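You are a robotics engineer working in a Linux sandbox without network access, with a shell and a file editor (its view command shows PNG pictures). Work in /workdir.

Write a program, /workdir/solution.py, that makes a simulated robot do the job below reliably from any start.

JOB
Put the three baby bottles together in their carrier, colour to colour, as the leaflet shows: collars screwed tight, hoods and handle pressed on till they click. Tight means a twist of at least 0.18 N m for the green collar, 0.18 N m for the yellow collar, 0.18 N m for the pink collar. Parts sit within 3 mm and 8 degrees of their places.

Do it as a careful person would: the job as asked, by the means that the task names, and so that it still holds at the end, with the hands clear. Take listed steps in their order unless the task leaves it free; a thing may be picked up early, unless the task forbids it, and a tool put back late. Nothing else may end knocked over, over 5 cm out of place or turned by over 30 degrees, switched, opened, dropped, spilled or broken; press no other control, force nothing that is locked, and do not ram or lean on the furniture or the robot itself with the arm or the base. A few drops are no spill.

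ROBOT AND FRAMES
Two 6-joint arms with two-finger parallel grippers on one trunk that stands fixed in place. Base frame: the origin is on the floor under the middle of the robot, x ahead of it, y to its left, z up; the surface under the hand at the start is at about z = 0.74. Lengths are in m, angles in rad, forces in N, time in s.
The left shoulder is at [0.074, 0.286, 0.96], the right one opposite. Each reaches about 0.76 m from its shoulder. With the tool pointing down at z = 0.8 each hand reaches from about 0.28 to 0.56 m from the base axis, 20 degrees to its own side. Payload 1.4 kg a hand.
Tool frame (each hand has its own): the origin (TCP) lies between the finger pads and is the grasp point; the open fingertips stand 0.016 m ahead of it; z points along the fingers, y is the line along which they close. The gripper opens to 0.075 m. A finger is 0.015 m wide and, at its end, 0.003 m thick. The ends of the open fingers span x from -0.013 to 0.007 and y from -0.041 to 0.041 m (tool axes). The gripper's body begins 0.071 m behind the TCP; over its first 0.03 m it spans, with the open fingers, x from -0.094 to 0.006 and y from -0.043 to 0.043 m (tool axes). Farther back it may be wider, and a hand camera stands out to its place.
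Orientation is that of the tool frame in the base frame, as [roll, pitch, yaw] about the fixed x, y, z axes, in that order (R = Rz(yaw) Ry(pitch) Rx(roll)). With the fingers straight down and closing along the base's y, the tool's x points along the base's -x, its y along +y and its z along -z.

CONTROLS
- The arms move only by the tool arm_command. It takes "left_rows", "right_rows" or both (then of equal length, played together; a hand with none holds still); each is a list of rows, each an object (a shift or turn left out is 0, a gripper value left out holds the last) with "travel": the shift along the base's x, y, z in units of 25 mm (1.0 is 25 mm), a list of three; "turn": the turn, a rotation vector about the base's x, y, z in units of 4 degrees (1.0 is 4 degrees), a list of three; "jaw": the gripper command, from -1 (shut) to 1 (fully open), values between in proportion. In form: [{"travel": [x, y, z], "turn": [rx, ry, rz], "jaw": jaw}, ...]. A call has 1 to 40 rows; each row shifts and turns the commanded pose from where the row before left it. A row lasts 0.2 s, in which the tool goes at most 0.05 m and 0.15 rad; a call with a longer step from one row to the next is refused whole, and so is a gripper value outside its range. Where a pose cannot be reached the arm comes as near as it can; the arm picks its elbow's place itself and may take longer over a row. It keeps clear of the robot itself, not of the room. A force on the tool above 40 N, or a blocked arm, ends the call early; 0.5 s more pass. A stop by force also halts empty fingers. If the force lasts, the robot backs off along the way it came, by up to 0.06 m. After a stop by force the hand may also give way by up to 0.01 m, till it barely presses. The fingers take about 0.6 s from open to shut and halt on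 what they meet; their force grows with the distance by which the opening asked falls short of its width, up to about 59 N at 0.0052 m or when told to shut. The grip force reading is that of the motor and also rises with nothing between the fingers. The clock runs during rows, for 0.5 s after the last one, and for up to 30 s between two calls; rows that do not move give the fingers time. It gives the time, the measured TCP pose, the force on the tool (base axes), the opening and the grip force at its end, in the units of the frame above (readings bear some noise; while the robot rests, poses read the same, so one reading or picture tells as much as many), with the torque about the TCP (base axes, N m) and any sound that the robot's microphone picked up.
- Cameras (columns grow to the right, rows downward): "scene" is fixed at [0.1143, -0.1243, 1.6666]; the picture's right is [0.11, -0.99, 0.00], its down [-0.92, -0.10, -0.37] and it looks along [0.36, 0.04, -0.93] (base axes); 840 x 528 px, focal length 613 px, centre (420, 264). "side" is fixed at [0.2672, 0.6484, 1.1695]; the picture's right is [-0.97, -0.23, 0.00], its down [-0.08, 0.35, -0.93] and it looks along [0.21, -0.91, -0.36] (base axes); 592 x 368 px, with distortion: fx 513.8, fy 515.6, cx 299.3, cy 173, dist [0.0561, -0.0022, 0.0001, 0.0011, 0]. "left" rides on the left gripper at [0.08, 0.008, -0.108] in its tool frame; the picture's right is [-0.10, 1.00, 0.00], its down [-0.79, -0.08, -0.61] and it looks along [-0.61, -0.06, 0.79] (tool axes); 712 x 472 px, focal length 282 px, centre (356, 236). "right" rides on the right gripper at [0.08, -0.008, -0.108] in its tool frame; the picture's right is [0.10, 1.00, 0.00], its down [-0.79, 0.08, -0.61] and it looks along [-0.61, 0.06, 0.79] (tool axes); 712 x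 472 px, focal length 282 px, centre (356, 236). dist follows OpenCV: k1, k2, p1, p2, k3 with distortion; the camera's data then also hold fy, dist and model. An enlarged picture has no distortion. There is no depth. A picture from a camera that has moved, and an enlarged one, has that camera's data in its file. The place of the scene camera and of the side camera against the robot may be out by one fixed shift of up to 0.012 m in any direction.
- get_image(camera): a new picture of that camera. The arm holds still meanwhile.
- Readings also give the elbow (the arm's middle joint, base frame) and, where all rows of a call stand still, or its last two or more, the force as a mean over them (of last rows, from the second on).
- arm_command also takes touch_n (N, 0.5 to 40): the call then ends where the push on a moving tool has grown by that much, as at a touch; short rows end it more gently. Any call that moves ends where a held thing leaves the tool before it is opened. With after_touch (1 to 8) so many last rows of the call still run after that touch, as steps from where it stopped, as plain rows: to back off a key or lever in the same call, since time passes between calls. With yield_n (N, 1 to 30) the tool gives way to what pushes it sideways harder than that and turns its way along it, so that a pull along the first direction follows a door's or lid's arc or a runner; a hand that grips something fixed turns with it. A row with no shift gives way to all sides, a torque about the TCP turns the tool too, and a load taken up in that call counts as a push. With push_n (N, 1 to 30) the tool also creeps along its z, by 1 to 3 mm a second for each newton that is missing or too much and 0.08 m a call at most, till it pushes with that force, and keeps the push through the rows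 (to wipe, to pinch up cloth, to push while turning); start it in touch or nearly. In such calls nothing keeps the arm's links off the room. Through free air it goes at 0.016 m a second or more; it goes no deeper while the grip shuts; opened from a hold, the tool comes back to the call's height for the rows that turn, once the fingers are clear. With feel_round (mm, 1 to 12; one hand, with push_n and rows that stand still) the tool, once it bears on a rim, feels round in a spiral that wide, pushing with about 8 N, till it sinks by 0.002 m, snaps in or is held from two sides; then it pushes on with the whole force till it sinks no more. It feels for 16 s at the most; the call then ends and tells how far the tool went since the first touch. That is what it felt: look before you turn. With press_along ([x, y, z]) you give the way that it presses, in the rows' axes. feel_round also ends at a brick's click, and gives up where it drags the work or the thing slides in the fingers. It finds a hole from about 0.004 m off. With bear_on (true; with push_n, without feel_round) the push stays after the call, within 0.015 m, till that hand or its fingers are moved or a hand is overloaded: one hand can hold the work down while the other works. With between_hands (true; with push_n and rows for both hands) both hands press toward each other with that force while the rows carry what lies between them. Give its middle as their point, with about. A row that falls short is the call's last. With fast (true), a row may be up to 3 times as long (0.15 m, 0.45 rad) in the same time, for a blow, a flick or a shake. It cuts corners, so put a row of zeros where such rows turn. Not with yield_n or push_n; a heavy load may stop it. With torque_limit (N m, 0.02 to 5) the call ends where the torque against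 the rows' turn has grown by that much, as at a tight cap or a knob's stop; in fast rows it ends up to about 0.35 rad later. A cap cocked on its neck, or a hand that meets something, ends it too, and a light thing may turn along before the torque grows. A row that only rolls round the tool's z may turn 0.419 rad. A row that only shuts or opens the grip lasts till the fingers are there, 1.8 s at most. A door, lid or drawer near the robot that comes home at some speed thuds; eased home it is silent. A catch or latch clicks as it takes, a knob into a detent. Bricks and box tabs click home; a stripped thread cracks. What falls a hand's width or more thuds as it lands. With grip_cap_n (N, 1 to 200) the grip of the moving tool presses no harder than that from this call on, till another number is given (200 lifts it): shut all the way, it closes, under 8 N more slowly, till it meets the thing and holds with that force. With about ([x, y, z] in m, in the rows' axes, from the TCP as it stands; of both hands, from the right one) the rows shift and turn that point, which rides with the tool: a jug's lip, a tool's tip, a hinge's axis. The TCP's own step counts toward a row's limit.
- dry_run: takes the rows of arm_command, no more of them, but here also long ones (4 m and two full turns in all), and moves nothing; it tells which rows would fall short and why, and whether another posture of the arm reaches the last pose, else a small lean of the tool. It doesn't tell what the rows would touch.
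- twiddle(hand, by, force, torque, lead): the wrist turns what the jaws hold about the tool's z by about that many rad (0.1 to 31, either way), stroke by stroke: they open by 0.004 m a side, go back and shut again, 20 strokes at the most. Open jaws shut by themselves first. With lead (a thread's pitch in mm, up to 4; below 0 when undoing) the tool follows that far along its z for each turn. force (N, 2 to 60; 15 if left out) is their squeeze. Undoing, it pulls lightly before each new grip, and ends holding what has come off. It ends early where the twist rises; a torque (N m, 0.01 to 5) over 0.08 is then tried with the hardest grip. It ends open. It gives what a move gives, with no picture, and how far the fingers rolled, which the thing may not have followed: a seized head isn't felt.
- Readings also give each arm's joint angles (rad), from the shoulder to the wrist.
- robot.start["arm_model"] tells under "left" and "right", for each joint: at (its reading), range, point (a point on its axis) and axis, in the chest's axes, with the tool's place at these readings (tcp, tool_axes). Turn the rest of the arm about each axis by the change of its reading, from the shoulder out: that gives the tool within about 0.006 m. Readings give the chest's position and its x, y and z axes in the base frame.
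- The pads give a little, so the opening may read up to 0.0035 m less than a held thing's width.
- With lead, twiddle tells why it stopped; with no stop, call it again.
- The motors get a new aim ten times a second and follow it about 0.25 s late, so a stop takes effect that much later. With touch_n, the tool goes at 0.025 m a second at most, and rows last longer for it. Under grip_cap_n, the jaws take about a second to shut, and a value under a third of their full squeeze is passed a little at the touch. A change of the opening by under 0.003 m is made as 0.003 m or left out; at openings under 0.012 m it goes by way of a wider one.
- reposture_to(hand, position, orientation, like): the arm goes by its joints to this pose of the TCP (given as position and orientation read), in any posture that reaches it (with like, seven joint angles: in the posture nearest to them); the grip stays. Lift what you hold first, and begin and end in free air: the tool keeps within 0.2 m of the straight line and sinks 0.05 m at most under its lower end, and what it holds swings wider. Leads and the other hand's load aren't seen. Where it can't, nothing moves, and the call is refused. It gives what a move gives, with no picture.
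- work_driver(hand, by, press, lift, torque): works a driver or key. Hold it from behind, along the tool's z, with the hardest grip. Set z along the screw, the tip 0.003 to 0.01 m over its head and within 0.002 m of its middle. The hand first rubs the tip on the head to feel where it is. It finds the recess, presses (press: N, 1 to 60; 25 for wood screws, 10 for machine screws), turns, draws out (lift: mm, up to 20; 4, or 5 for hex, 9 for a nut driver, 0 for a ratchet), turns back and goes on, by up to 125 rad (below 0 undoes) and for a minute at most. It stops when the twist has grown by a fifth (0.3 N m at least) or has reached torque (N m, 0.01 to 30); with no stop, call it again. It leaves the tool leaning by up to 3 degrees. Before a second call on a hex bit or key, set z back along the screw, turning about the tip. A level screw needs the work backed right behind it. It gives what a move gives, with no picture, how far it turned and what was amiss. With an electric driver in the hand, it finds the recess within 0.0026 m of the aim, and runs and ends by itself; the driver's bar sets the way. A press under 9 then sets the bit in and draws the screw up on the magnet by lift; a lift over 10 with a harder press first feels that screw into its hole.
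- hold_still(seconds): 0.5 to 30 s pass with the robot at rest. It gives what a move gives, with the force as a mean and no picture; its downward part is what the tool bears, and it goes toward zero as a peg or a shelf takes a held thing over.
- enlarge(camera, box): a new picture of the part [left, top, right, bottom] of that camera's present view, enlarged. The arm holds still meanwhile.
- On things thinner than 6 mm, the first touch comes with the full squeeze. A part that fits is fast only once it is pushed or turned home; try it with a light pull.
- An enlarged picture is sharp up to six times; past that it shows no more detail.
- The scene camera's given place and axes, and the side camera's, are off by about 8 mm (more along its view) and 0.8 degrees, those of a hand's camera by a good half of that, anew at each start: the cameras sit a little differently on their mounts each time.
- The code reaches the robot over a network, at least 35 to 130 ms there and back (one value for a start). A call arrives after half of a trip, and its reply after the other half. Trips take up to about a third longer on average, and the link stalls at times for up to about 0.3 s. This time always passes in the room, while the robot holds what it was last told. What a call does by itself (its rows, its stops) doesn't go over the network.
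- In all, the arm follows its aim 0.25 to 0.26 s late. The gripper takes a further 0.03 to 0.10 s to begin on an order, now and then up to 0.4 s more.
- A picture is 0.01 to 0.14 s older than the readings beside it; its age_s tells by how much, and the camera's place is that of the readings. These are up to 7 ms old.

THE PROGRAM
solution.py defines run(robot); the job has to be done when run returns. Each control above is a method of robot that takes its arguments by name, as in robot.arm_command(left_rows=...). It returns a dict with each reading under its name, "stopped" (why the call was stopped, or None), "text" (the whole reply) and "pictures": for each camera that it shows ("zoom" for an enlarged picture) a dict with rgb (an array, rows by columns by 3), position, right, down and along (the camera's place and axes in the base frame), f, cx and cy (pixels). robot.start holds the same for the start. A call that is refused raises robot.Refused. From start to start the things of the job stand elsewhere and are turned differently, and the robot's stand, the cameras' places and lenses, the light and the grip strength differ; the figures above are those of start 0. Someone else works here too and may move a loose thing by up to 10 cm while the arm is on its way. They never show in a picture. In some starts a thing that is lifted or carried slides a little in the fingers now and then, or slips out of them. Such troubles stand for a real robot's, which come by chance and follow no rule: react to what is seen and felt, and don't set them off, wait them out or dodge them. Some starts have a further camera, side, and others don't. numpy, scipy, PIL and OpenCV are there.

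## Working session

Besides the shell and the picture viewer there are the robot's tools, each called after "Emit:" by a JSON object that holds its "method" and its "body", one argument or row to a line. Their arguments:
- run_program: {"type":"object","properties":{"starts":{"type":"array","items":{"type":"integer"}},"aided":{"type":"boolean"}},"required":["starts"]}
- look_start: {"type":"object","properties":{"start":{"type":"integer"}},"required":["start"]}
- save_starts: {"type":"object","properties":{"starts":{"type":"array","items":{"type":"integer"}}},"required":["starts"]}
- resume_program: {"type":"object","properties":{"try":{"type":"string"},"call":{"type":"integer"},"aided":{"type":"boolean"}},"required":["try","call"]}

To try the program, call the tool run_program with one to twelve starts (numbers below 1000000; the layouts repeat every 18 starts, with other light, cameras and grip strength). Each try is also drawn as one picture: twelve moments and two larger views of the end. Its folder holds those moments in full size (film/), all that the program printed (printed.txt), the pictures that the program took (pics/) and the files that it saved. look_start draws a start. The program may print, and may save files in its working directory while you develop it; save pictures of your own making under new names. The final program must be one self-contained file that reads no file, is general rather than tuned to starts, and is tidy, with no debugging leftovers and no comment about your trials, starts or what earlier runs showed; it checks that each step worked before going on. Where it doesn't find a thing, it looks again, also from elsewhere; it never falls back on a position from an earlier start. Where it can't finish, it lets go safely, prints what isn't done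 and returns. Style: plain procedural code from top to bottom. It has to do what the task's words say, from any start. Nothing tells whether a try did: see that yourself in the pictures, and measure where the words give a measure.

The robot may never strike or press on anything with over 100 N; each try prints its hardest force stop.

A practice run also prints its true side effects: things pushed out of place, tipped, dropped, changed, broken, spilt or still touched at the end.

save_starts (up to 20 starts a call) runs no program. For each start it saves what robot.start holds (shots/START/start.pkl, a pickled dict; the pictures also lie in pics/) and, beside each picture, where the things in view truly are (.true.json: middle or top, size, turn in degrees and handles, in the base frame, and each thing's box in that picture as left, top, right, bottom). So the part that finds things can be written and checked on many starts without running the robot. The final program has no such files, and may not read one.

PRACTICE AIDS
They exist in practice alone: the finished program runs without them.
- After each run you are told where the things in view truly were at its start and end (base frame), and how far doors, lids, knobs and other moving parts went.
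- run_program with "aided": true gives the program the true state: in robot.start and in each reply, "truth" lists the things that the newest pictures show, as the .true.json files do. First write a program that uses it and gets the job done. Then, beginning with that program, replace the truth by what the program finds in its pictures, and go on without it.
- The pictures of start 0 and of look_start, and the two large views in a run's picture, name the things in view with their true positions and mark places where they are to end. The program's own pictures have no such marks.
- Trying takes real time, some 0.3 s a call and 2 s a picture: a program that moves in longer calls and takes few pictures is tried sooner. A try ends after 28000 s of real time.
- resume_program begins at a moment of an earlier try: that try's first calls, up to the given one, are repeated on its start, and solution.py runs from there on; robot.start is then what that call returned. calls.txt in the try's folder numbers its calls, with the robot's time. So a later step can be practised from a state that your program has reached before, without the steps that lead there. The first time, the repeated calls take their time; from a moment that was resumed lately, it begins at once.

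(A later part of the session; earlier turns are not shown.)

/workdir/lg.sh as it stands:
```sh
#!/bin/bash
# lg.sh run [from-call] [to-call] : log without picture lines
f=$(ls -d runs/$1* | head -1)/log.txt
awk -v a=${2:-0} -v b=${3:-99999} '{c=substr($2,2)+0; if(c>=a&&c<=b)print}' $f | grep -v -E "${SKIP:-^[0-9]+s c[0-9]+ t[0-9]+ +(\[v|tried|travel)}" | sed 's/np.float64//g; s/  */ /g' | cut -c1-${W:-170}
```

Emit:
{"method": "run_program", "body": {
  "starts": [56,54,55,57,58,62,63,53,60,64],
  "aided": true
}}

```text
start 56: the program ran to its end; ended at 51 s after 33 calls; force stops 0; side effects: none; picture: runs/049_start56/film.png
truly, at the start (base frame, m): bottle carrier middle [0.582, -0.005, 0.753], turned -90.0 degrees; green baby bottle middle [0.615, 0.189, 0.796], turned 56.0 degrees; vent insert middle [0.717, 0.006, 0.749], turned 16.0 degrees; bottle teat middle [0.495, 0.222, 0.758], turned 109.0 degrees; yellow baby bottle middle [0.382, 0.203, 0.796], turned 130.0 degrees; vent insert middle [0.442, 0.073, 0.749], turned 161.0 degrees; bottle teat middle [0.523, 0.154, 0.758], turned -112.0 degrees; pink baby bottle middle [0.692, 0.081, 0.796], turned -176.0 degrees; vent insert middle [0.345, -0.125, 0.749], turned 114.0 degrees; bottle teat middle [0.433, -0.054, 0.758], turned 159.0 degrees; green collar middle [0.389, -0.25, 0.749], turned -95.0 degrees; green hood middle [0.677, -0.159, 0.763], turned 12.0 degrees; yellow collar middle [0.372, 0.051, 0.749], turned -24.0 degrees; yellow hood middle [0.509, -0.253, 0.763], turned 165.0 degrees; pink collar middle [0.45, -0.18, 0.749], turned 172.0 degrees; pink hood middle [0.325, -0.32, 0.763], turned 106.0 degrees
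truly, at the end (base frame, m): bottle carrier middle [0.582, -0.005, 0.753], turned -90.0 degrees; green baby bottle middle [0.615, 0.189, 0.796], turned 56.0 degrees; vent insert middle [0.717, 0.006, 0.749], turned 16.0 degrees; bottle teat middle [0.495, 0.222, 0.758], turned 109.0 degrees; yellow baby bottle middle [0.382, 0.203, 0.796], turned 130.0 degrees; vent insert middle [0.442, 0.073, 0.749], turned 161.0 degrees; bottle teat middle [0.523, 0.154, 0.758], turned -112.0 degrees; pink baby bottle middle [0.692, 0.081, 0.796], turned -176.0 degrees; vent insert middle [0.345, -0.125, 0.749], turned 114.0 degrees; bottle teat middle [0.433, -0.054, 0.758], turned 159.0 degrees; green collar middle [0.389, -0.25, 0.749], turned -95.0 degrees; green hood middle [0.677, -0.159, 0.763], turned 12.0 degrees; yellow collar middle [0.372, 0.051, 0.749], turned -24.0 degrees; yellow hood middle [0.509, -0.253, 0.763], turned 165.0 degrees; pink collar middle [0.45, -0.18, 0.749], turned 172.0 degrees; pink hood middle [0.325, -0.32, 0.763], turned 106.0 degrees
c32 SHIFT blue vent [0.722 0.002 0.74 ] [ 0. -0.  1.] cost=inf None <shift c32>
c32 SWEEP blue vent None <sweep c32>
c32 TROUBLE Traceback (most recent call last):
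  File "/workdir/src/i_steps.py", line 471, in attempt
    step()
    ~~~~^^
  File "/workdir/src/i_steps.py", line 481, in assemble
    if not advance() and
Stopped: the blue vent is out of reach
c33 SHIFT blue vent [0.722 0.002 0.74 ] [ 0. -0.  1.] cost=inf None <shift c33>
c33 SWEEP blue vent None <sweep c33>
c33 TROUBLE Traceback (most recent call last):
  File "/workdir/src/i_steps.py", line 471, in attempt
    step()
    ~~~~^^
  File "/workdir/src/i_steps.py", line 481, in assemble
    if not advance() and
Stopped: the blue vent is out of reach
c33 SHIFT blue vent [0.722 0.002 0.74 ] [ 0. -0.  1.] cost=inf None <shift c33>
c33 SWEEP blue vent None <sweep c33>
c33 TROUBLE Traceback (most recent call last):
  File "/workdir/src/i_steps.py", line 471, in attempt
    step()
    ~~~~^^
  File "/workdir/src/i_steps.py", line 481, in assemble
    if not advance() and
Stopped: the blue vent is out of reach
Not done: green bottle, yellow bottle, pink bottle, green vent, yellow vent, pink vent, green teat, yellow teat, pink teat, green collar, yellow collar, pink collar, green hood, yellow hood, pink hood, white handle, tightening the green collar, tightening the yellow collar, tightening the pink collar
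real 126s calls 33 cpu 62 rss 249

start 54: the program ran to its end; ended at 1746 s after 1154 calls; force stops 0; side effects: none; picture: runs/049_start54/film.png
truly, at the start (base frame, m): bottle carrier middle [0.541, -0.102, 0.753], turned -91.0 degrees; green baby bottle middle [0.564, 0.07, 0.796], turned 32.0 degrees; vent insert middle [0.27, -0.057, 0.749], turned 95.0 degrees; bottle teat middle [0.403, 0.004, 0.758], turned 17.0 degrees; yellow baby bottle middle [0.419, 0.123, 0.796], turned 146.0 degrees; vent insert middle [0.299, -0.263, 0.749], turned 97.0 degrees; bottle teat middle [0.339, 0.101, 0.758], turned -174.0 degrees; pink baby bottle middle [0.655, 0.108, 0.796], turned -172.0 degrees; vent insert middle [0.641, -0.209, 0.749], turned 138.0 degrees; bottle teat middle [0.636, -0.132, 0.758], turned -140.0 degrees; green collar middle [0.323, 0.011, 0.749], turned -106.0 degrees; green hood middle [0.628, -0.334, 0.763], turned -98.0 degrees; yellow collar middle [0.379, -0.071, 0.749], turned 63.0 degrees; yellow hood middle [0.482, -0.278, 0.763], turned 141.0 degrees; pink collar middle [0.397, -0.252, 0.749], turned -83.0 degrees; pink hood middle [0.302, -0.17, 0.763], turned -168.0 degrees
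truly, at the end (base frame, m): bottle carrier middle [0.54, -0.102, 0.753], turned -91.0 degrees; green baby bottle middle [0.522, -0.025, 0.803], turned -20.0 degrees; vent insert middle [0.519, -0.177, 0.857], turned -10.0 degrees; bottle teat middle [0.519, -0.177, 0.879], turned -37.0 degrees; yellow baby bottle middle [0.52, -0.102, 0.803], turned 100.0 degrees; vent insert middle [0.522, -0.025, 0.857], turned 160.0 degrees; bottle teat middle [0.522, -0.025, 0.879], turned 86.0 degrees; pink baby bottle middle [0.519, -0.177, 0.803], turned 169.0 degrees; vent insert middle [0.44, 0.057, 0.749], turned 130.0 degrees; bottle teat middle [0.439, 0.057, 0.771], turned -80.0 degrees; green collar middle [0.323, 0.011, 0.749], turned -106.0 degrees; green hood middle [0.628, -0.334, 0.763], turned -98.0 degrees; yellow collar middle [0.379, -0.071, 0.749], turned 63.0 degrees; yellow hood middle [0.482, -0.278, 0.763], turned 141.0 degrees; pink collar middle [0.397, -0.252, 0.749], turned -83.0 degrees; pink hood middle [0.302, -0.17, 0.763], turned -168.0 degrees
1  0.74 ]
c546 SHIFT amber teat [ 0.656 -0.089  0.74 ] [-0.  0.  1.] cost=28.05 hand=right tilt=0.79 turn=0.52 0.0065 <shift c546>
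c555 BALK amber teat right 0.87 None
c556 SHIFT amber teat [ 0.656 -0.089  0.74 ] [0. 0. 1.] cost=31.63 hand=right tilt=0.94 turn=0.52 0.0240 <shift c556>
c567 NOT HELD amber teat 0.0076 45.80 0.37
c569 FORGET amber teat [ 0.659 -0.09   0.753]
c577 SHIFT amber teat [ 0.661 -0.091  0.74 ] [-0.  0.  1.] cost=31.81 hand=right tilt=0.94 turn=0.52 0.0240 <shift c577>
c590 NOT HELD amber teat 0.0092 7.90 0.19
c592 FORGET amber teat [ 0.661 -0.094  0.751]
c600 SHIFT amber teat [ 0.664 -0.092  0.74 ] [-0.  0.  1.] cost=28.51 hand=right tilt=0.94 turn=0.52 0.0240 <shift c600>
c614 NOT HELD amber teat 0.0086 8.50 0.29
c616 FORGET amber teat [ 0.66  -0.093  0.744]
c624 SHIFT amber teat [ 0.658 -0.093  0.74 ] [-0.  0.  1.] cost=33.40 hand=right tilt=0.94 turn=0.52 0.0240 <shift c624>
c635 NOT HELD amber teat 0.0086 8.70 0.23
c637 FORGET amber teat [ 0.656 -0.095  0.745]
c645 SHIFT amber teat [ 0.655 -0.094  0.74 ] [0. 0. 1.] cost=37.53 hand=right tilt=0.99 turn=0.70 0.0240 <shift c645>
c659 NOT HELD amber teat 0.0084 8.50 0.12
c661 FORGET amber teat [ 0.656 -0.093  0.75 ]
c669 SHIFT amber teat [ 0.655 -0.093  0.74 ] [-0.  0.  1.] cost=37.52 hand=right tilt=0.99 turn=0.70 0.0240 <shift c669>
c685 FORGET amber teat [0.437 0.019 0.743]
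c729 ASKEW amber teat 0.8 1.9 5.3 0.96 TRUE [0.521, -0.104] z0.861 y-104.0 t5
c753 FORGET blue vent [ 0.519 -0.091  0.848]
c760 FORGET amber teat [0.446 0.067 0.752]
c897 TROUBLE Traceback (most recent call last):
  File "/workdir/src/i_steps.py", line 471, in attempt
    step()
    ~~~~^^
  File "/workdir/src/i_steps.py", line 481, in assemble
    if not advance() and
Stopped: not found: blue vent
c1025 TROUBLE Traceback (most recent call last):
  File "/workdir/src/i_steps.py", line 471, in attempt
    step()
    ~~~~^^
  File "/workdir/src/i_steps.py", line 481, in assemble
    if not advance() and
Stopped: not found: blue vent
c1153 TROUBLE Traceback (most recent call last):
  File "/workdir/src/i_steps.py", line 471, in attempt
    step()
    ~~~~^^
  File "/workdir/src/i_steps.py", line 481, in assemble
    if not advance() and
Stopped: not found: blue vent
Not done: yellow vent, yellow teat, green collar, yellow collar, pink collar, green hood, yellow hood, pink hood, white handle, tightening the green collar, tightening the yellow collar, tightening the pink collar
real 2014s calls 1154 cpu 338 rss 258

start 55: the program ran to its end; ended at 1141 s after 585 calls; force stops 0; side effects: none; picture: runs/049_start55/film.png
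truly, at the start (base frame, m): bottle carrier middle [0.572, -0.084, 0.753], turned -99.0 degrees; green baby bottle middle [0.524, 0.099, 0.796], turned 173.0 degrees; vent insert middle [0.319, 0.154, 0.749], turned -89.0 degrees; bottle teat middle [0.357, -0.099, 0.758], turned -41.0 degrees; yellow baby bottle middle [0.444, 0.123, 0.796], turned 29.0 degrees; vent insert middle [0.351, -0.248, 0.749], turned 83.0 degrees; bottle teat middle [0.457, -0.036, 0.758], turned 23.0 degrees; pink baby bottle middle [0.652, 0.102, 0.796], turned -32.0 degrees; vent insert middle [0.343, -0.18, 0.749], turned -159.0 degrees; bottle teat middle [0.516, -0.269, 0.758], turned 111.0 degrees; green collar middle [0.445, -0.263, 0.749], turned 10.0 degrees; green hood middle [0.463, -0.34, 0.763], turned 61.0 degrees; yellow collar middle [0.357, -0.021, 0.749], turned -168.0 degrees; yellow hood middle [0.607, -0.29, 0.763], turned -66.0 degrees; pink collar middle [0.449, -0.148, 0.749], turned 171.0 degrees; pink hood middle [0.364, -0.348, 0.763], turned 89.0 degrees
truly, at the end (base frame, m): bottle carrier middle [0.572, -0.084, 0.753], turned -98.0 degrees; green baby bottle middle [0.563, -0.006, 0.803], turned 125.0 degrees; vent insert middle [0.552, -0.082, 0.857], turned 147.0 degrees; bottle teat middle [0.564, -0.007, 0.879], turned 27.0 degrees; yellow baby bottle middle [0.552, -0.082, 0.803], turned 15.0 degrees; vent insert middle [0.541, -0.157, 0.857], turned 108.0 degrees; bottle teat middle [0.552, -0.082, 0.879], turned -7.0 degrees; pink baby bottle middle [0.541, -0.157, 0.803], turned -30.0 degrees; vent insert middle [0.563, -0.006, 0.857], turned -81.0 degrees; bottle teat middle [0.541, -0.157, 0.879], turned 134.0 degrees; green collar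 middle [0.445, -0.263, 0.749], turned 10.0 degrees; green hood middle [0.463, -0.34, 0.763], turned 61.0 degrees; yellow collar middle [0.357, -0.021, 0.749], turned -168.0 degrees; yellow hood middle [0.607, -0.29, 0.763], turned -66.0 degrees; pink collar middle [0.449, -0.148, 0.749], turned 171.0 degrees; pink hood middle [0.364, -0.348, 0.763], turned 89.0 degrees
c395 LOST amber teat [ 0.566 -0.007  0.872]
c399 FORGET amber teat [ 0.563 -0.005  0.89 ]
c537 TROUBLE Traceback (most recent call last):
  File "/workdir/src/i_steps.py", line 471, in attempt
    step()
    ~~~~^^
  File "/workdir/src/i_steps.py", line 481, in assemble
    if not advance() and
Stopped: not found: amber teat
c584 SHIFT amber teat [ 0.775 -0.241  0.77 ] [ 0.696  0.24  -0.677] cost=inf None <shift c584>
c584 SWEEP amber teat None <sweep c584>
c584 TROUBLE Traceback (most recent call last):
  File "/workdir/src/i_steps.py", line 471, in attempt
    step()
    ~~~~^^
  File "/workdir/src/i_steps.py", line 481, in assemble
    if not advance() and
Stopped: the amber teat is out of reach
c585 SHIFT amber teat [ 0.775 -0.241  0.77 ] [ 0.696  0.24  -0.677] cost=inf None <shift c585>
c585 SWEEP amber teat None <sweep c585>
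c585 TROUBLE Traceback (most recent call last):
  File "/workdir/src/i_steps.py", line 471, in attempt
    step()
    ~~~~^^
  File "/workdir/src/i_steps.py", line 481, in assemble
    if not advance() and
Stopped: the amber teat is out of reach
Not done: green teat, green collar, yellow collar, pink collar, green hood, yellow hood, pink hood, white handle, tightening the green collar, tightening the yellow collar, tightening the pink collar
real 1657s calls 585 cpu 410 rss 241

start 57: the program ran to its end; ended at 1657 s after 1003 calls; force stops 0; side effects: none; picture: runs/049_start57/film.png
truly, at the start (base frame, m): bottle carrier middle [0.623, 0.047, 0.753], turned -91.0 degrees; green baby bottle middle [0.514, 0.225, 0.796], turned -10.0 degrees; vent insert middle [0.387, 0.011, 0.749], turned 104.0 degrees; bottle teat middle [0.529, 0.289, 0.758], turned -88.0 degrees; yellow baby bottle middle [0.385, 0.099, 0.796], turned -64.0 degrees; vent insert middle [0.536, -0.037, 0.749], turned -1.0 degrees; bottle teat middle [0.391, -0.088, 0.758], turned 126.0 degrees; pink baby bottle middle [0.73, 0.255, 0.796], turned 29.0 degrees; vent insert middle [0.376, -0.242, 0.749], turned 49.0 degrees; bottle teat middle [0.464, -0.051, 0.758], turned -78.0 degrees; green collar middle [0.493, 0.131, 0.749], turned -9.0 degrees; green hood middle [0.736, -0.076, 0.763], turned -151.0 degrees; yellow collar middle [0.347, 0.234, 0.749], turned 96.0 degrees; yellow hood middle [0.62, -0.163, 0.763], turned -79.0 degrees; pink collar middle [0.521, 0.043, 0.749], turned 142.0 degrees; pink hood middle [0.48, -0.152, 0.763], turned 91.0 degrees
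truly, at the end (base frame, m): bottle carrier middle [0.614, 0.047, 0.753], turned -91.0 degrees; green baby bottle middle [0.596, 0.124, 0.803], turned 73.0 degrees; vent insert middle [0.596, 0.124, 0.857], turned -94.0 degrees; bottle teat middle [0.593, -0.029, 0.879], turned -134.0 degrees; yellow baby bottle middle [0.595, 0.048, 0.803], turned 36.0 degrees; vent insert middle [0.593, -0.029, 0.857], turned 156.0 degrees; bottle teat middle [0.595, 0.048, 0.879], turned -134.0 degrees; pink baby bottle middle [0.592, -0.029, 0.803], turned 128.0 degrees; vent insert middle [0.595, 0.048, 0.857], turned -141.0 degrees; green collar middle [0.596, 0.124, 0.858], turned 64.0 degrees; green hood middle [0.596, 0.124, 0.883], turned -93.0 degrees; yellow collar middle [0.595, 0.048, 0.858], turned 127.0 degrees; yellow hood middle [0.595, 0.048, 0.882], turned -78.0 degrees; pink collar middle [0.592, -0.029, 0.858], turned -112.0 degrees; pink hood middle [0.592, -0.029, 0.883], turned 89.0 degrees; carrier handle middle [0.649, 0.046, 0.835], turned -16.0 degrees
c194 BALK blue vent left 0.89 None
c864 SHIFT green hood [ 0.731 -0.076  0.74 ] [0.001 0.002 1.   ] cost=14.55 hand=right tilt=0.94 turn=0.0000 0.0280 <shift c864>
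c880 FORGET green hood [0.46  0.003 0.743]
All three bottles are put together in the carrier.
real 2491s calls 1003 cpu 208 rss 241

start 58: the program ran to its end; ended at 1643 s after 1032 calls; force stops 0; side effects: none; picture: runs/049_start58/film.png
truly, at the start (base frame, m): bottle carrier middle [0.482, -0.005, 0.753], turned -90.0 degrees; green baby bottle middle [0.427, 0.183, 0.796], turned -94.0 degrees; vent insert middle [0.334, 0.121, 0.749], turned -102.0 degrees; bottle teat middle [0.324, 0.245, 0.758], turned -63.0 degrees; yellow baby bottle middle [0.312, 0.056, 0.796], turned -90.0 degrees; vent insert middle [0.322, -0.191, 0.749], turned -169.0 degrees; bottle teat middle [0.251, 0.211, 0.758], turned -69.0 degrees; pink baby bottle middle [0.498, 0.222, 0.796], turned -102.0 degrees; vent insert middle [0.238, -0.317, 0.749], turned 177.0 degrees; bottle teat middle [0.312, -0.254, 0.758], turned 117.0 degrees; green collar middle [0.388, -0.057, 0.749], turned 171.0 degrees; green hood middle [0.524, -0.23, 0.763], turned -78.0 degrees; yellow collar middle [0.585, -0.009, 0.749], turned 146.0 degrees; yellow hood middle [0.421, -0.236, 0.763], turned 53.0 degrees; pink collar middle [0.31, -0.068, 0.749], turned 44.0 degrees; pink hood middle [0.235, -0.082, 0.763], turned 26.0 degrees
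truly, at the end (base frame, m): bottle carrier middle [0.48, -0.005, 0.753], turned -90.0 degrees; green baby bottle middle [0.46, 0.071, 0.803], turned 11.0 degrees; vent insert middle [0.461, -0.006, 0.857], turned -35.0 degrees; bottle teat middle [0.46, 0.071, 0.879], turned 23.0 degrees; yellow baby bottle middle [0.46, -0.005, 0.803], turned -31.0 degrees; vent insert middle [0.461, -0.082, 0.857], turned -37.0 degrees; bottle teat middle [0.461, -0.006, 0.879], turned -62.0 degrees; pink baby bottle middle [0.461, -0.081, 0.803], turned -26.0 degrees; vent insert middle [0.46, 0.071, 0.857], turned 45.0 degrees; bottle teat middle [0.461, -0.082, 0.879], turned -69.0 degrees; green collar middle [0.46, 0.071, 0.858], turned -129.0 degrees; green hood middle [0.46, 0.071, 0.882], turned -14.0 degrees; yellow collar middle [0.46, -0.005, 0.858], turned 166.0 degrees; yellow hood middle [0.46, -0.005, 0.882], turned 70.0 degrees; pink collar middle [0.461, -0.081, 0.858], turned 110.0 degrees; pink hood middle [0.461, -0.081, 0.882], turned 160.0 degrees
c220 BALK amber teat left 0.99 None
c220 NOT HELD amber teat 0.0293 6.80 0.99
c222 FORGET amber teat [ 0.31  -0.257  0.74 ]
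c227 NO ROUTE right [ 0.222 -0.41   0.963] (31, inf) None
All three bottles are put together in the carrier.
real 2498s calls 1032 cpu 185 rss 241

start 62: the program ran to its end; ended at 1598 s after 1051 calls; force stops 0; side effects: none; picture: runs/049_start62/film.png
truly, at the start (base frame, m): bottle carrier middle [0.532, -0.005, 0.753], turned -90.0 degrees; green baby bottle middle [0.268, 0.244, 0.796], turned -174.0 degrees; vent insert middle [0.375, -0.191, 0.749], turned 129.0 degrees; bottle teat middle [0.419, 0.252, 0.758], turned 154.0 degrees; yellow baby bottle middle [0.403, 0.176, 0.796], turned 4.0 degrees; vent insert middle [0.355, -0.1, 0.749], turned 127.0 degrees; bottle teat middle [0.282, 0.041, 0.758], turned 10.0 degrees; pink baby bottle middle [0.501, 0.217, 0.796], turned 82.0 degrees; vent insert middle [0.293, -0.233, 0.749], turned 118.0 degrees; bottle teat middle [0.289, 0.176, 0.758], turned 160.0 degrees; green collar middle [0.432, -0.083, 0.749], turned 86.0 degrees; green hood middle [0.586, -0.193, 0.763], turned 2.0 degrees; yellow collar middle [0.37, 0.082, 0.749], turned -52.0 degrees; yellow hood middle [0.443, -0.168, 0.763], turned -84.0 degrees; pink collar middle [0.384, 0.005, 0.749], turned 172.0 degrees; pink hood middle [0.623, -0.035, 0.763], turned -92.0 degrees
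truly, at the end (base frame, m): bottle carrier middle [0.53, -0.006, 0.753], turned -90.0 degrees; green baby bottle middle [0.51, 0.07, 0.803], turned 172.0 degrees; vent insert middle [0.512, -0.005, 0.857], turned -109.0 degrees; bottle teat middle [0.512, -0.005, 0.879], turned -180.0 degrees; yellow baby bottle middle [0.511, -0.005, 0.803], turned 91.0 degrees; vent insert middle [0.51, -0.082, 0.857], turned -85.0 degrees; bottle teat middle [0.511, 0.07, 0.879], turned 105.0 degrees; pink baby bottle middle [0.51, -0.082, 0.803], turned -114.0 degrees; vent insert middle [0.511, 0.071, 0.857], turned -74.0 degrees; green collar middle [0.51, 0.07, 0.858], turned 156.0 degrees; green hood middle [0.51, 0.07, 0.882], turned 20.0 degrees; yellow collar middle [0.511, -0.005, 0.858], turned 43.0 degrees; yellow hood middle [0.511, -0.005, 0.882], turned -48.0 degrees; pink collar middle [0.51, -0.082, 0.858], turned -102.0 degrees; pink hood middle [0.51, -0.082, 0.882], turned -112.0 degrees; carrier handle middle [0.566, -0.006, 0.835], turned 160.0 degrees
c153 MOVED blue vent [ 0.377 -0.193  0.74 ] [ 0.362 -0.252  0.74 ] [v52 left ]
All three bottles are put together in the carrier.
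real 2498s calls 1051 cpu 192 rss 241

start 63: the program ran to its end; ended at 1843 s after 1119 calls; force stops 1, the hardest at 40 N; side effects: none; picture: runs/049_start63/film.png
truly, at the start (base frame, m): bottle carrier middle [0.577, -0.041, 0.753], turned -89.0 degrees; green baby bottle middle [0.678, -0.091, 0.796], turned 72.0 degrees; vent insert middle [0.691, 0.011, 0.749], turned 72.0 degrees; bottle teat middle [0.471, 0.056, 0.758], turned -146.0 degrees; yellow baby bottle middle [0.348, -0.131, 0.796], turned -104.0 degrees; vent insert middle [0.552, -0.213, 0.749], turned 67.0 degrees; bottle teat middle [0.569, 0.118, 0.758], turned 165.0 degrees; pink baby bottle middle [0.406, 0.171, 0.796], turned 63.0 degrees; vent insert middle [0.326, -0.25, 0.749], turned -136.0 degrees; bottle teat middle [0.384, 0.081, 0.758], turned -65.0 degrees; green collar middle [0.473, -0.117, 0.749], turned -145.0 degrees; green hood middle [0.671, -0.258, 0.763], turned -82.0 degrees; yellow collar middle [0.319, 0.019, 0.749], turned 178.0 degrees; yellow hood middle [0.598, -0.289, 0.763], turned -96.0 degrees; pink collar middle [0.464, -0.02, 0.749], turned -180.0 degrees; pink hood middle [0.437, -0.24, 0.763], turned 92.0 degrees
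truly, at the end (base frame, m): bottle carrier middle [0.575, -0.042, 0.753], turned -89.0 degrees; green baby bottle middle [0.554, 0.034, 0.803], turned 146.0 degrees; vent insert middle [0.555, -0.043, 0.857], turned 78.0 degrees; bottle teat middle [0.555, -0.043, 0.879], turned -130.0 degrees; yellow baby bottle middle [0.555, -0.042, 0.803], turned 60.0 degrees; vent insert middle [0.556, -0.119, 0.857], turned -157.0 degrees; bottle teat middle [0.555, 0.034, 0.879], turned 147.0 degrees; pink baby bottle middle [0.556, -0.119, 0.803], turned 117.0 degrees; vent insert middle [0.555, 0.034, 0.857], turned 19.0 degrees; bottle teat middle [0.556, -0.119, 0.879], turned -83.0 degrees; green collar middle [0.554, 0.034, 0.858], turned -68.0 degrees; green hood middle [0.554, 0.034, 0.882], turned -41.0 degrees; yellow collar middle [0.555, -0.042, 0.858], turned 155.0 degrees; yellow hood middle [0.555, -0.042, 0.882], turned -41.0 degrees; pink collar middle [0.556, -0.119, 0.858], turned -81.0 degrees; pink hood middle [0.556, -0.119, 0.882], turned 163.0 degrees
c136 NO ROUTE right [0.548 0.037 0.86 ] (5, np.float64(0.6688772108074532)) None
c136 NOT OVER False 0.89 0.40
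c217 BALK blue vent left 0.99 None
c269 SHIFT blue vent [0.694 0.013 0.74 ] [0.003 0.    1.   ] cost=23.12 hand=left tilt=0.84 turn=-0.35 0.0138 <shift c269>
c274 BALK blue vent left 0.98 stopped in row 3 (left hand): the force on the tool passed its limit at 40 N (the readings are from after the stop); the commanded pose is now the measured one
c275 SHIFT blue vent [0.698 0.01  0.738] [ 0.01  -0.002  1.   ] cost=inf None <shift c275>
c275 SHIFT amber teat [0.571 0.121 0.74 ] [-0.     0.001  1.   ] cost=10.45 hand=left tilt=0.63 turn=0.35 0.0065 <shift c275>
c276 BALK amber teat left 0.0000 None
c276 SHIFT blue vent [0.698 0.01  0.738] [ 0.01  -0.002  1.   ] cost=inf None <shift c276>
c276 SHIFT amber teat [0.571 0.121 0.74 ] [-0.     0.001  1.   ] cost=12.68 hand=left tilt=0.37 turn=1.22 0.0065 <shift c276>
c293 FORGET amber teat [ 0.376 -0.099  0.74 ]
c298 MOVED blue vent [0.698 0.01  0.738] [0.694 0.013 0.74 ] [v89 scene ]
c301 SHIFT blue vent [0.694 0.013 0.74 ] [0. 0. 1.] cost=22.37 hand=left tilt=0.89 turn=-0.35 0.0138 <shift c301>
c317 FORGET blue vent [0.4   0.021 0.741]
All three bottles are put together in the carrier.
real 2706s calls 1119 cpu 213 rss 241

start 53: the program ran to its end; ended at 1658 s after 1087 calls; force stops 0; side effects: none; picture: runs/049_start53/film.png
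truly, at the start (base frame, m): bottle carrier middle [0.582, -0.055, 0.753], turned -90.0 degrees; green baby bottle middle [0.683, -0.047, 0.796], turned -179.0 degrees; vent insert middle [0.673, -0.183, 0.749], turned 83.0 degrees; bottle teat middle [0.528, 0.165, 0.758], turned -50.0 degrees; yellow baby bottle middle [0.42, 0.19, 0.796], turned -17.0 degrees; vent insert middle [0.477, -0.122, 0.749], turned 156.0 degrees; bottle teat middle [0.491, -0.022, 0.758], turned 8.0 degrees; pink baby bottle middle [0.614, 0.177, 0.796], turned 37.0 degrees; vent insert middle [0.319, -0.143, 0.749], turned -106.0 degrees; bottle teat middle [0.564, 0.104, 0.758], turned 117.0 degrees; green collar middle [0.404, -0.161, 0.749], turned 64.0 degrees; green hood middle [0.641, -0.276, 0.763], turned 112.0 degrees; yellow collar middle [0.448, 0.069, 0.749], turned -173.0 degrees; yellow hood middle [0.475, -0.198, 0.763], turned 5.0 degrees; pink collar middle [0.407, -0.061, 0.749], turned -28.0 degrees; pink hood middle [0.566, -0.299, 0.763], turned -9.0 degrees
truly, at the end (base frame, m): bottle carrier middle [0.578, -0.054, 0.753], turned -90.0 degrees; green baby bottle middle [0.558, 0.022, 0.803], turned -52.0 degrees; vent insert middle [0.558, -0.053, 0.857], turned -170.0 degrees; bottle teat middle [0.559, 0.022, 0.879], turned 60.0 degrees; yellow baby bottle middle [0.558, -0.053, 0.803], turned 26.0 degrees; vent insert middle [0.558, -0.131, 0.857], turned -68.0 degrees; bottle teat middle [0.558, -0.131, 0.879], turned 104.0 degrees; pink baby bottle middle [0.558, -0.131, 0.803], turned 95.0 degrees; vent insert middle [0.559, 0.022, 0.857], turned 116.0 degrees; bottle teat middle [0.559, -0.053, 0.879], turned -125.0 degrees; green collar middle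 [0.558, 0.022, 0.858], turned -159.0 degrees; green hood middle [0.558, 0.022, 0.882], turned 141.0 degrees; yellow collar middle [0.558, -0.053, 0.858], turned -130.0 degrees; yellow hood middle [0.558, -0.053, 0.882], turned 27.0 degrees; pink collar middle [0.558, -0.131, 0.858], turned 50.0 degrees; pink hood middle [0.558, -0.131, 0.882], turned 71.0 degrees
c32 BALK green bottle right 0.92 None
All three bottles are put together in the carrier.
real 2477s calls 1087 cpu 190 rss 241

start 60: the program ran to its end; ended at 2458 s after 1255 calls; force stops 0; side effects: none; picture: runs/049_start60/film.png
truly, at the start (base frame, m): bottle carrier middle [0.611, -0.124, 0.753], turned -91.0 degrees; green baby bottle middle [0.471, 0.063, 0.796], turned 66.0 degrees; vent insert middle [0.445, -0.293, 0.749], turned -98.0 degrees; bottle teat middle [0.344, -0.066, 0.758], turned 52.0 degrees; yellow baby bottle middle [0.392, 0.076, 0.796], turned 9.0 degrees; vent insert middle [0.339, -0.249, 0.749], turned 130.0 degrees; bottle teat middle [0.554, 0.041, 0.758], turned -103.0 degrees; pink baby bottle middle [0.648, 0.106, 0.796], turned 137.0 degrees; vent insert middle [0.312, -0.358, 0.749], turned 114.0 degrees; bottle teat middle [0.338, -0.148, 0.758], turned -72.0 degrees; green collar middle [0.419, -0.114, 0.749], turned 6.0 degrees; green hood middle [0.688, -0.319, 0.763], turned 38.0 degrees; yellow collar middle [0.416, -0.041, 0.749], turned 91.0 degrees; yellow hood middle [0.589, -0.343, 0.763], turned 27.0 degrees; pink collar middle [0.501, -0.09, 0.749], turned -149.0 degrees; pink hood middle [0.426, -0.203, 0.763], turned -147.0 degrees
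truly, at the end (base frame, m): bottle carrier middle [0.608, -0.125, 0.753], turned -91.0 degrees; green baby bottle middle [0.589, -0.049, 0.803], turned 126.0 degrees; vent insert middle [0.588, -0.201, 0.857], turned 94.0 degrees; bottle teat middle [0.59, -0.048, 0.879], turned 15.0 degrees; yellow baby bottle middle [0.589, -0.125, 0.803], turned 70.0 degrees; vent insert middle [0.589, -0.049, 0.857], turned -80.0 degrees; bottle teat middle [0.589, -0.201, 0.879], turned -77.0 degrees; pink baby bottle middle [0.588, -0.201, 0.803], turned -84.0 degrees; vent insert middle [0.589, -0.125, 0.857], turned -179.0 degrees; bottle teat middle [0.589, -0.126, 0.879], turned -48.0 degrees; green collar middle [0.589, -0.049, 0.858], turned 35.0 degrees; green hood middle [0.589, -0.049, 0.882], turned 55.0 degrees; yellow collar middle [0.589, -0.125, 0.858], turned 117.0 degrees; yellow hood middle [0.589, -0.125, 0.882], turned 59.0 degrees; pink collar middle [0.588, -0.201, 0.858], turned -30.0 degrees; pink hood middle [0.588, -0.201, 0.882], turned -171.0 degrees
.10 turn=-0.96 -0.0130 <shift c1090>
c1090 NO ROUTE left [0.508 0.232 0.945] (1, np.float64(0.187988913150723)) None
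c1090 BALK white handle left 0.72 None
c1090 SHIFT white handle [0.467 0.294 0.895] [ 0.312 -0.46  -0.832] cost=172.14 hand=left tilt=-0.10 turn=-0.96 -0.0130 <shift c1090>
c1090 NO ROUTE left [0.508 0.232 0.945] (1, np.float64(0.187988913150723)) None
c1090 BALK white handle left 0.72 None
c1090 SHIFT white handle [0.467 0.294 0.895] [ 0.312 -0.46  -0.832] cost=177.14 hand=left tilt=-0.10 turn=-0.96 -0.0130 <shift c1090>
c1090 NO ROUTE left [0.508 0.232 0.945] (1, np.float64(0.187988913150723)) None
c1090 BALK white handle left 0.72 None
c1090 SHIFT white handle [0.467 0.294 0.895] [ 0.312 -0.46  -0.832] cost=179.71 hand=left tilt=0.10 turn=2.18 -0.0130 <shift c1090>
c1095 FORGET white handle [0.467 0.294 0.895]
c1136 NO ROUTE right [ 0.417 -0.003  0.947] (223, inf) None
c1136 NO ROUTE right [ 0.377 -0.043  0.947] (207, inf) None
c1136 NO ROUTE right [ 0.377 -0.004  0.947] (223, inf) None
c1136 NO ROUTE right [0.378 0.036 0.947] (223, inf) None
c1136 NO ROUTE right [ 0.417 -0.043  0.947] (223, inf) None
c1141 FORGET white handle [0.419 0.042 0.741]
c1162 NOT OVER True 0.44 0.86
c1190 FORGET white handle [ 0.642 -0.126  0.747]
c1254 SHIFT white handle [ 0.646 -0.123  0.915] [ 0.246  0.17  -0.954] cost=inf None <shift c1254>
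c1254 SWEEP white handle None <sweep c1254>
c1254 TROUBLE Traceback (most recent call last):
  File "/workdir/src/i_steps.py", line 471, in attempt
    step()
    ~~~~^^
  File "/workdir/src/i_steps.py", line 481, in assemble
    if not advance() and
Stopped: the white handle is out of reach
c1255 SHIFT white handle [ 0.646 -0.123  0.915] [ 0.246  0.17  -0.954] cost=inf None <shift c1255>
c1255 SWEEP white handle None <sweep c1255>
c1255 TROUBLE Traceback (most recent call last):
  File "/workdir/src/i_steps.py", line 471, in attempt
    step()
    ~~~~^^
  File "/workdir/src/i_steps.py", line 481, in assemble
    if not advance() and
Stopped: the white handle is out of reach
c1255 SHIFT white handle [ 0.646 -0.123  0.915] [ 0.246  0.17  -0.954] cost=inf None <shift c1255>
c1255 SWEEP white handle None <sweep c1255>
c1255 TROUBLE Traceback (most recent call last):
  File "/workdir/src/i_steps.py", line 471, in attempt
    step()
    ~~~~^^
  File "/workdir/src/i_steps.py", line 481, in assemble
    if not advance() and
Stopped: the white handle is out of reach
Not done: white handle
real 3993s calls 1255 cpu 1273 rss 248

start 64: the program ran to its end; ended at 1984 s after 1300 calls; force stops 0; side effects: none; picture: runs/049_start64/film.png
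truly, at the start (base frame, m): bottle carrier middle [0.584, -0.011, 0.753], turned -88.0 degrees; green baby bottle middle [0.527, 0.159, 0.796], turned 83.0 degrees; vent insert middle [0.453, -0.111, 0.749], turned -17.0 degrees; bottle teat middle [0.51, 0.232, 0.758], turned -42.0 degrees; yellow baby bottle middle [0.345, 0.16, 0.796], turned -157.0 degrees; vent insert middle [0.524, -0.169, 0.749], turned -134.0 degrees; bottle teat middle [0.434, 0.187, 0.758], turned -14.0 degrees; pink baby bottle middle [0.7, -0.019, 0.796], turned 6.0 degrees; vent insert middle [0.322, -0.061, 0.749], turned 89.0 degrees; bottle teat middle [0.632, 0.152, 0.758], turned -156.0 degrees; green collar middle [0.448, -0.025, 0.749], turned 6.0 degrees; green hood middle [0.616, -0.175, 0.763], turned 90.0 degrees; yellow collar middle [0.373, 0.037, 0.749], turned -91.0 degrees; yellow hood middle [0.703, -0.129, 0.763], turned -8.0 degrees; pink collar middle [0.466, 0.054, 0.749], turned 67.0 degrees; pink hood middle [0.384, -0.16, 0.763], turned -43.0 degrees
truly, at the end (base frame, m): bottle carrier middle [0.581, -0.01, 0.753], turned -87.0 degrees; green baby bottle middle [0.557, 0.065, 0.803], turned -157.0 degrees; vent insert middle [0.558, 0.065, 0.857], turned 116.0 degrees; bottle teat middle [0.566, -0.087, 0.879], turned -84.0 degrees; yellow baby bottle middle [0.561, -0.012, 0.803], turned -114.0 degrees; vent insert middle [0.566, -0.087, 0.857], turned 14.0 degrees; bottle teat middle [0.562, -0.012, 0.879], turned -56.0 degrees; pink baby bottle middle [0.566, -0.087, 0.803], turned 92.0 degrees; vent insert middle [0.561, -0.012, 0.857], turned -84.0 degrees; bottle teat middle [0.558, 0.065, 0.879], turned -153.0 degrees; green collar middle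 [0.557, 0.065, 0.858], turned 113.0 degrees; green hood middle [0.557, 0.065, 0.882], turned 114.0 degrees; yellow collar middle [0.561, -0.012, 0.858], turned 30.0 degrees; yellow hood middle [0.561, -0.012, 0.882], turned -22.0 degrees; pink collar middle [0.566, -0.087, 0.858], turned 160.0 degrees; pink hood middle [0.566, -0.087, 0.882], turned 6.0 degrees
c178 MOVED blue vent [ 0.522 -0.171  0.74 ] [ 0.5  -0.12  0.74] [v61 right ]
c251 BALK amber teat right 0.98 None
c251 NOT HELD amber teat 0.0000 0.10 0.98
c253 FORGET amber teat [0.432 0.186 0.74 ]
c984 ASKEW white handle 1.1 -0.8 14.3 0.63
c991 BALK white handle right 0.47 None
c1022 ASKEW white handle 2.7 0.0 16.0 0.65
c1031 BALK white handle right 0.11 None
c1196 FORGET white handle [ 0.378 -0.04   0.74 ]
All three bottles are put together in the carrier.
real 2870s calls 1300 cpu 294 rss 241
```

```bash
cd /workdir; W=230 SKIP='tried|travel|home|creep|pre ' ./lg.sh 049_start55 378 412
```

```text
897s c383 t584 [v122 left bo0.80/168 te0.59/150 bo0.87/23 bo0.84/365 ha0.75/68]
897s c383 t584 [v123 right bo0.84/177 te0.92/143 bo0.92/168]
897s c383 t584 off [1.1 2.5 0.9] 0.0 True 0.75 0.82
915s c390 t598 [v124 left bo0.80/168 te0.59/150 bo0.81/64 bo0.85/425 ha0.70/103]
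915s c390 t598 [v125 right bo0.82/173 te0.91/142 bo0.92/169]
915s c390 t598 off [-1.079 0.863 0.503] 0.1 True 0.74 0.81
926s c393 t605 REPLY stopped in row 3 (left hand): the held thing left the tool; the commanded pose is now the measured one None []
940s c395 t610 LOST amber teat [ 0.566 -0.007 0.872]
949s c399 t620 FORGET amber teat [ 0.563 -0.005 0.89 ]
953s c401 t624 [v126 scene ]
957s c403 t628 [v127 right ]
959s c405 t628 [v128 left ]
959s c405 t628 [v129 right bo1.00/146 ca0.91/547 bo0.89/140]
959s c405 t628 sits green bottle 0.5 -0.0 0.3 1.00 TRUE [0.563, -0.006] z0.747 y125.0 t0
976s c410 t633 searched scene ['amber teat'] [v130 scene ]
```

```bash
cd /workdir; grep -E " [A-Z]{4,}|== next" runs/049_start54/log.txt | sed 's/np.float64//g; s/  */ /g' | cut -c1-170 | head -60
```

```text
52s c23 t26 == next yellow bottle [0.419 0.126] right 1.0 <bottle c23>
107s c50 t61 sits yellow bottle 0.7 -0.0 0.2 0.94 TRUE [0.52, -0.102] z0.747 y100.0 t0
111s c51 t64 == next green bottle [0.563 0.074] left 1.1 <bottle c51>
228s c103 t134 sits green bottle 0.5 -0.0 0.2 0.95 TRUE [0.522, -0.025] z0.747 y-20.0 t0
232s c104 t137 == next pink bottle [0.655 0.113] left 3.9 <bottle c104>
350s c145 t206 sits pink bottle 0.7 -0.5 0.2 0.97 TRUE [0.519, -0.177] z0.747 y169.0 t0
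353s c146 t209 == next blue vent [ 0.297 -0.259] left 2.9 <vent c146>
457s c193 t284 sits blue vent 0.2 1.0 0.2 0.99 TRUE [0.522, -0.025] z0.848 y160.0 t0
458s c194 t287 == next blue vent [ 0.267 -0.051] right 3.7 <vent c194>
503s c220 t325 sits blue vent 0.3 1.0 0.2 0.97 TRUE [0.519, -0.177] z0.848 y-11.0 t0
505s c221 t328 == next blue vent [ 0.639 -0.204] left inf <vent c221>
506s c221 t328 SHIFT blue vent [ 0.639 -0.204 0.74 ] [ 0.001 -0. 1. ] cost=inf None <shift c221>
512s c221 t328 SHIFT white handle [ 0.575 -0.246 0.74 ] [-0. -0.001 1. ] cost=2.46 hand=right tilt=0.58 turn=0.0000 0.16 <shift c221>
542s c235 t358 FORGET white handle [ 0.297 -0.055 0.742]
554s c243 t367 == next blue vent [ 0.639 -0.204] right 2.2 <vent c243>
647s c303 t445 sits blue vent 0.4 0.8 0.1 1.00 TRUE [0.52, -0.102] z0.848 y93.0 t0
649s c304 t448 == next amber teat [0.401 0.014] right 1.3 <teat c304>
736s c352 t518 sits amber teat 0.2 0.5 0.1 0.98 TRUE [0.519, -0.177] z0.861 y-37.0 t0
738s c353 t521 == next amber teat [ 0.634 -0.124] right 2.5 <teat c353>
759s c364 t550 BALK amber teat right 0.97 None
759s c364 t550 NOT HELD amber teat 0.0000 1.60 0.97
761s c366 t553 FORGET amber teat [ 0.634 -0.124 0.74 ]
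774s c374 t562 closely amber teat True [ 0.646 -0.108 0.74 ] [0.005 0.007 1. ] [v113 right te0.93/46 co1.00/74 ho0.86/91 co0.83/98 ho0.97/58 bo0.90/20 co0.94/71 ho0.87/79
774s c374 t562 == next amber teat [ 0.646 -0.108] right 2.7 <teat c374>
789s c383 t583 BALK amber teat right 0.91 None
790s c384 t585 == next amber teat [0.339 0.113] right 2.9 <teat c384>
886s c451 t664 sits amber teat 0.4 0.2 0.2 0.97 TRUE [0.522, -0.025] z0.861 y86.0 t0
887s c452 t667 == next amber teat [ 0.646 -0.107] right 6.6 <teat c452>
902s c462 t692 BALK amber teat right 0.92 None
902s c462 t692 NOT HELD amber teat 0.0278 2.80 0.92
904s c464 t694 FORGET amber teat [ 0.646 -0.107 0.74 ]
914s c472 t704 closely amber teat True [ 0.648 -0.106 0.739] [0.005 0.006 1. ] [v140 right co1.00/74 ho0.82/94 co0.93/91 ho0.94/50 bo0.95/22 co0.95/73 ho0.89/80 bo0.78/91
914s c472 t704 == next amber teat [ 0.647 -0.106] right 10.4 <teat c472>
924s c480 t721 BALK amber teat right 0.91 None
924s c480 t721 NOT HELD amber teat 0.0294 5.60 0.91
926s c482 t724 FORGET amber teat [ 0.648 -0.106 0.74 ]
936s c490 t734 closely amber teat True [ 0.649 -0.102 0.74 ] [0.005 0.006 1. ] [v145 right co1.00/74 ho0.94/95 co1.00/79 ho0.94/47 bo0.92/25 co0.94/71 ho0.89/81 bo0.88/92
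936s c490 t734 == next amber teat [ 0.648 -0.102] right 14.9 <teat c490>
940s c490 t734 SHIFT amber teat [ 0.648 -0.102 0.74 ] [0. 0. 1.] cost=22.44 hand=right tilt=0.68 turn=0.52 0.0065 <shift c490>
957s c499 t758 BALK amber teat right 0.96 None
958s c500 t760 == next amber teat [ 0.648 -0.102] right 18.3 <teat c500>
962s c500 t760 SHIFT amber teat [ 0.648 -0.102 0.74 ] [0. 0. 1.] cost=24.26 hand=right tilt=0.94 turn=0.87 0.0240 <shift c500>
976s c508 t779 BALK amber teat right 0.95 None
976s c508 t779 NOT HELD amber teat 0.0159 4.00 0.95
977s c510 t782 FORGET amber teat [ 0.649 -0.102 0.74 ]
987s c518 t791 closely amber teat True [ 0.649 -0.101 0.739] [0.004 0.006 1. ] [v152 right co0.99/74 ho0.98/93 co0.97/89 ho0.93/54 bo0.90/21 co0.96/71 ho0.88/80 bo0.87/92
987s c518 t791 == next amber teat [ 0.648 -0.101] right 21.4 <teat c518>
990s c518 t791 SHIFT amber teat [ 0.648 -0.101 0.74 ] [0. 0. 1.] cost=28.91 hand=right tilt=0.68 turn=0.52 0.0065 <shift c518>
1002s c527 t816 BALK amber teat right 0.94 None
1003s c528 t817 == next amber teat [ 0.648 -0.101] right 24.6 <teat c528>
1007s c528 t817 SHIFT amber teat [ 0.648 -0.101 0.74 ] [0. 0. 1.] cost=30.61 hand=right tilt=0.94 turn=0.87 0.0240 <shift c528>
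1017s c536 t837 BALK amber teat right 0.90 None
1017s c536 t837 NOT HELD amber teat 0.0011 0.10 0.90
1018s c538 t840 FORGET amber teat [ 0.649 -0.101 0.74 ]
1030s c546 t849 closely amber teat True [ 0.656 -0.089 0.74 ] [0.001 0.003 1. ] [v159 right co0.97/76 ho1.00/89 co0.95/57 ho1.00/37 bo0.93/30 co0.96/75 ho0.85/86 bo0.81/1
1030s c546 t849 == next amber teat [ 0.656 -0.089] right 20.2 <teat c546>
1033s c546 t849 SHIFT amber teat [ 0.656 -0.089 0.74 ] [-0. 0. 1.] cost=28.05 hand=right tilt=0.79 turn=0.52 0.0065 <shift c546>
1051s c555 t874 BALK amber teat right 0.87 None
1052s c556 t876 == next amber teat [ 0.656 -0.089] right 25.0 <teat c556>
1055s c556 t876 SHIFT amber teat [ 0.656 -0.089 0.74 ] [0. 0. 1.] cost=31.63 hand=right tilt=0.94 turn=0.52 0.0240 <shift c556>
```

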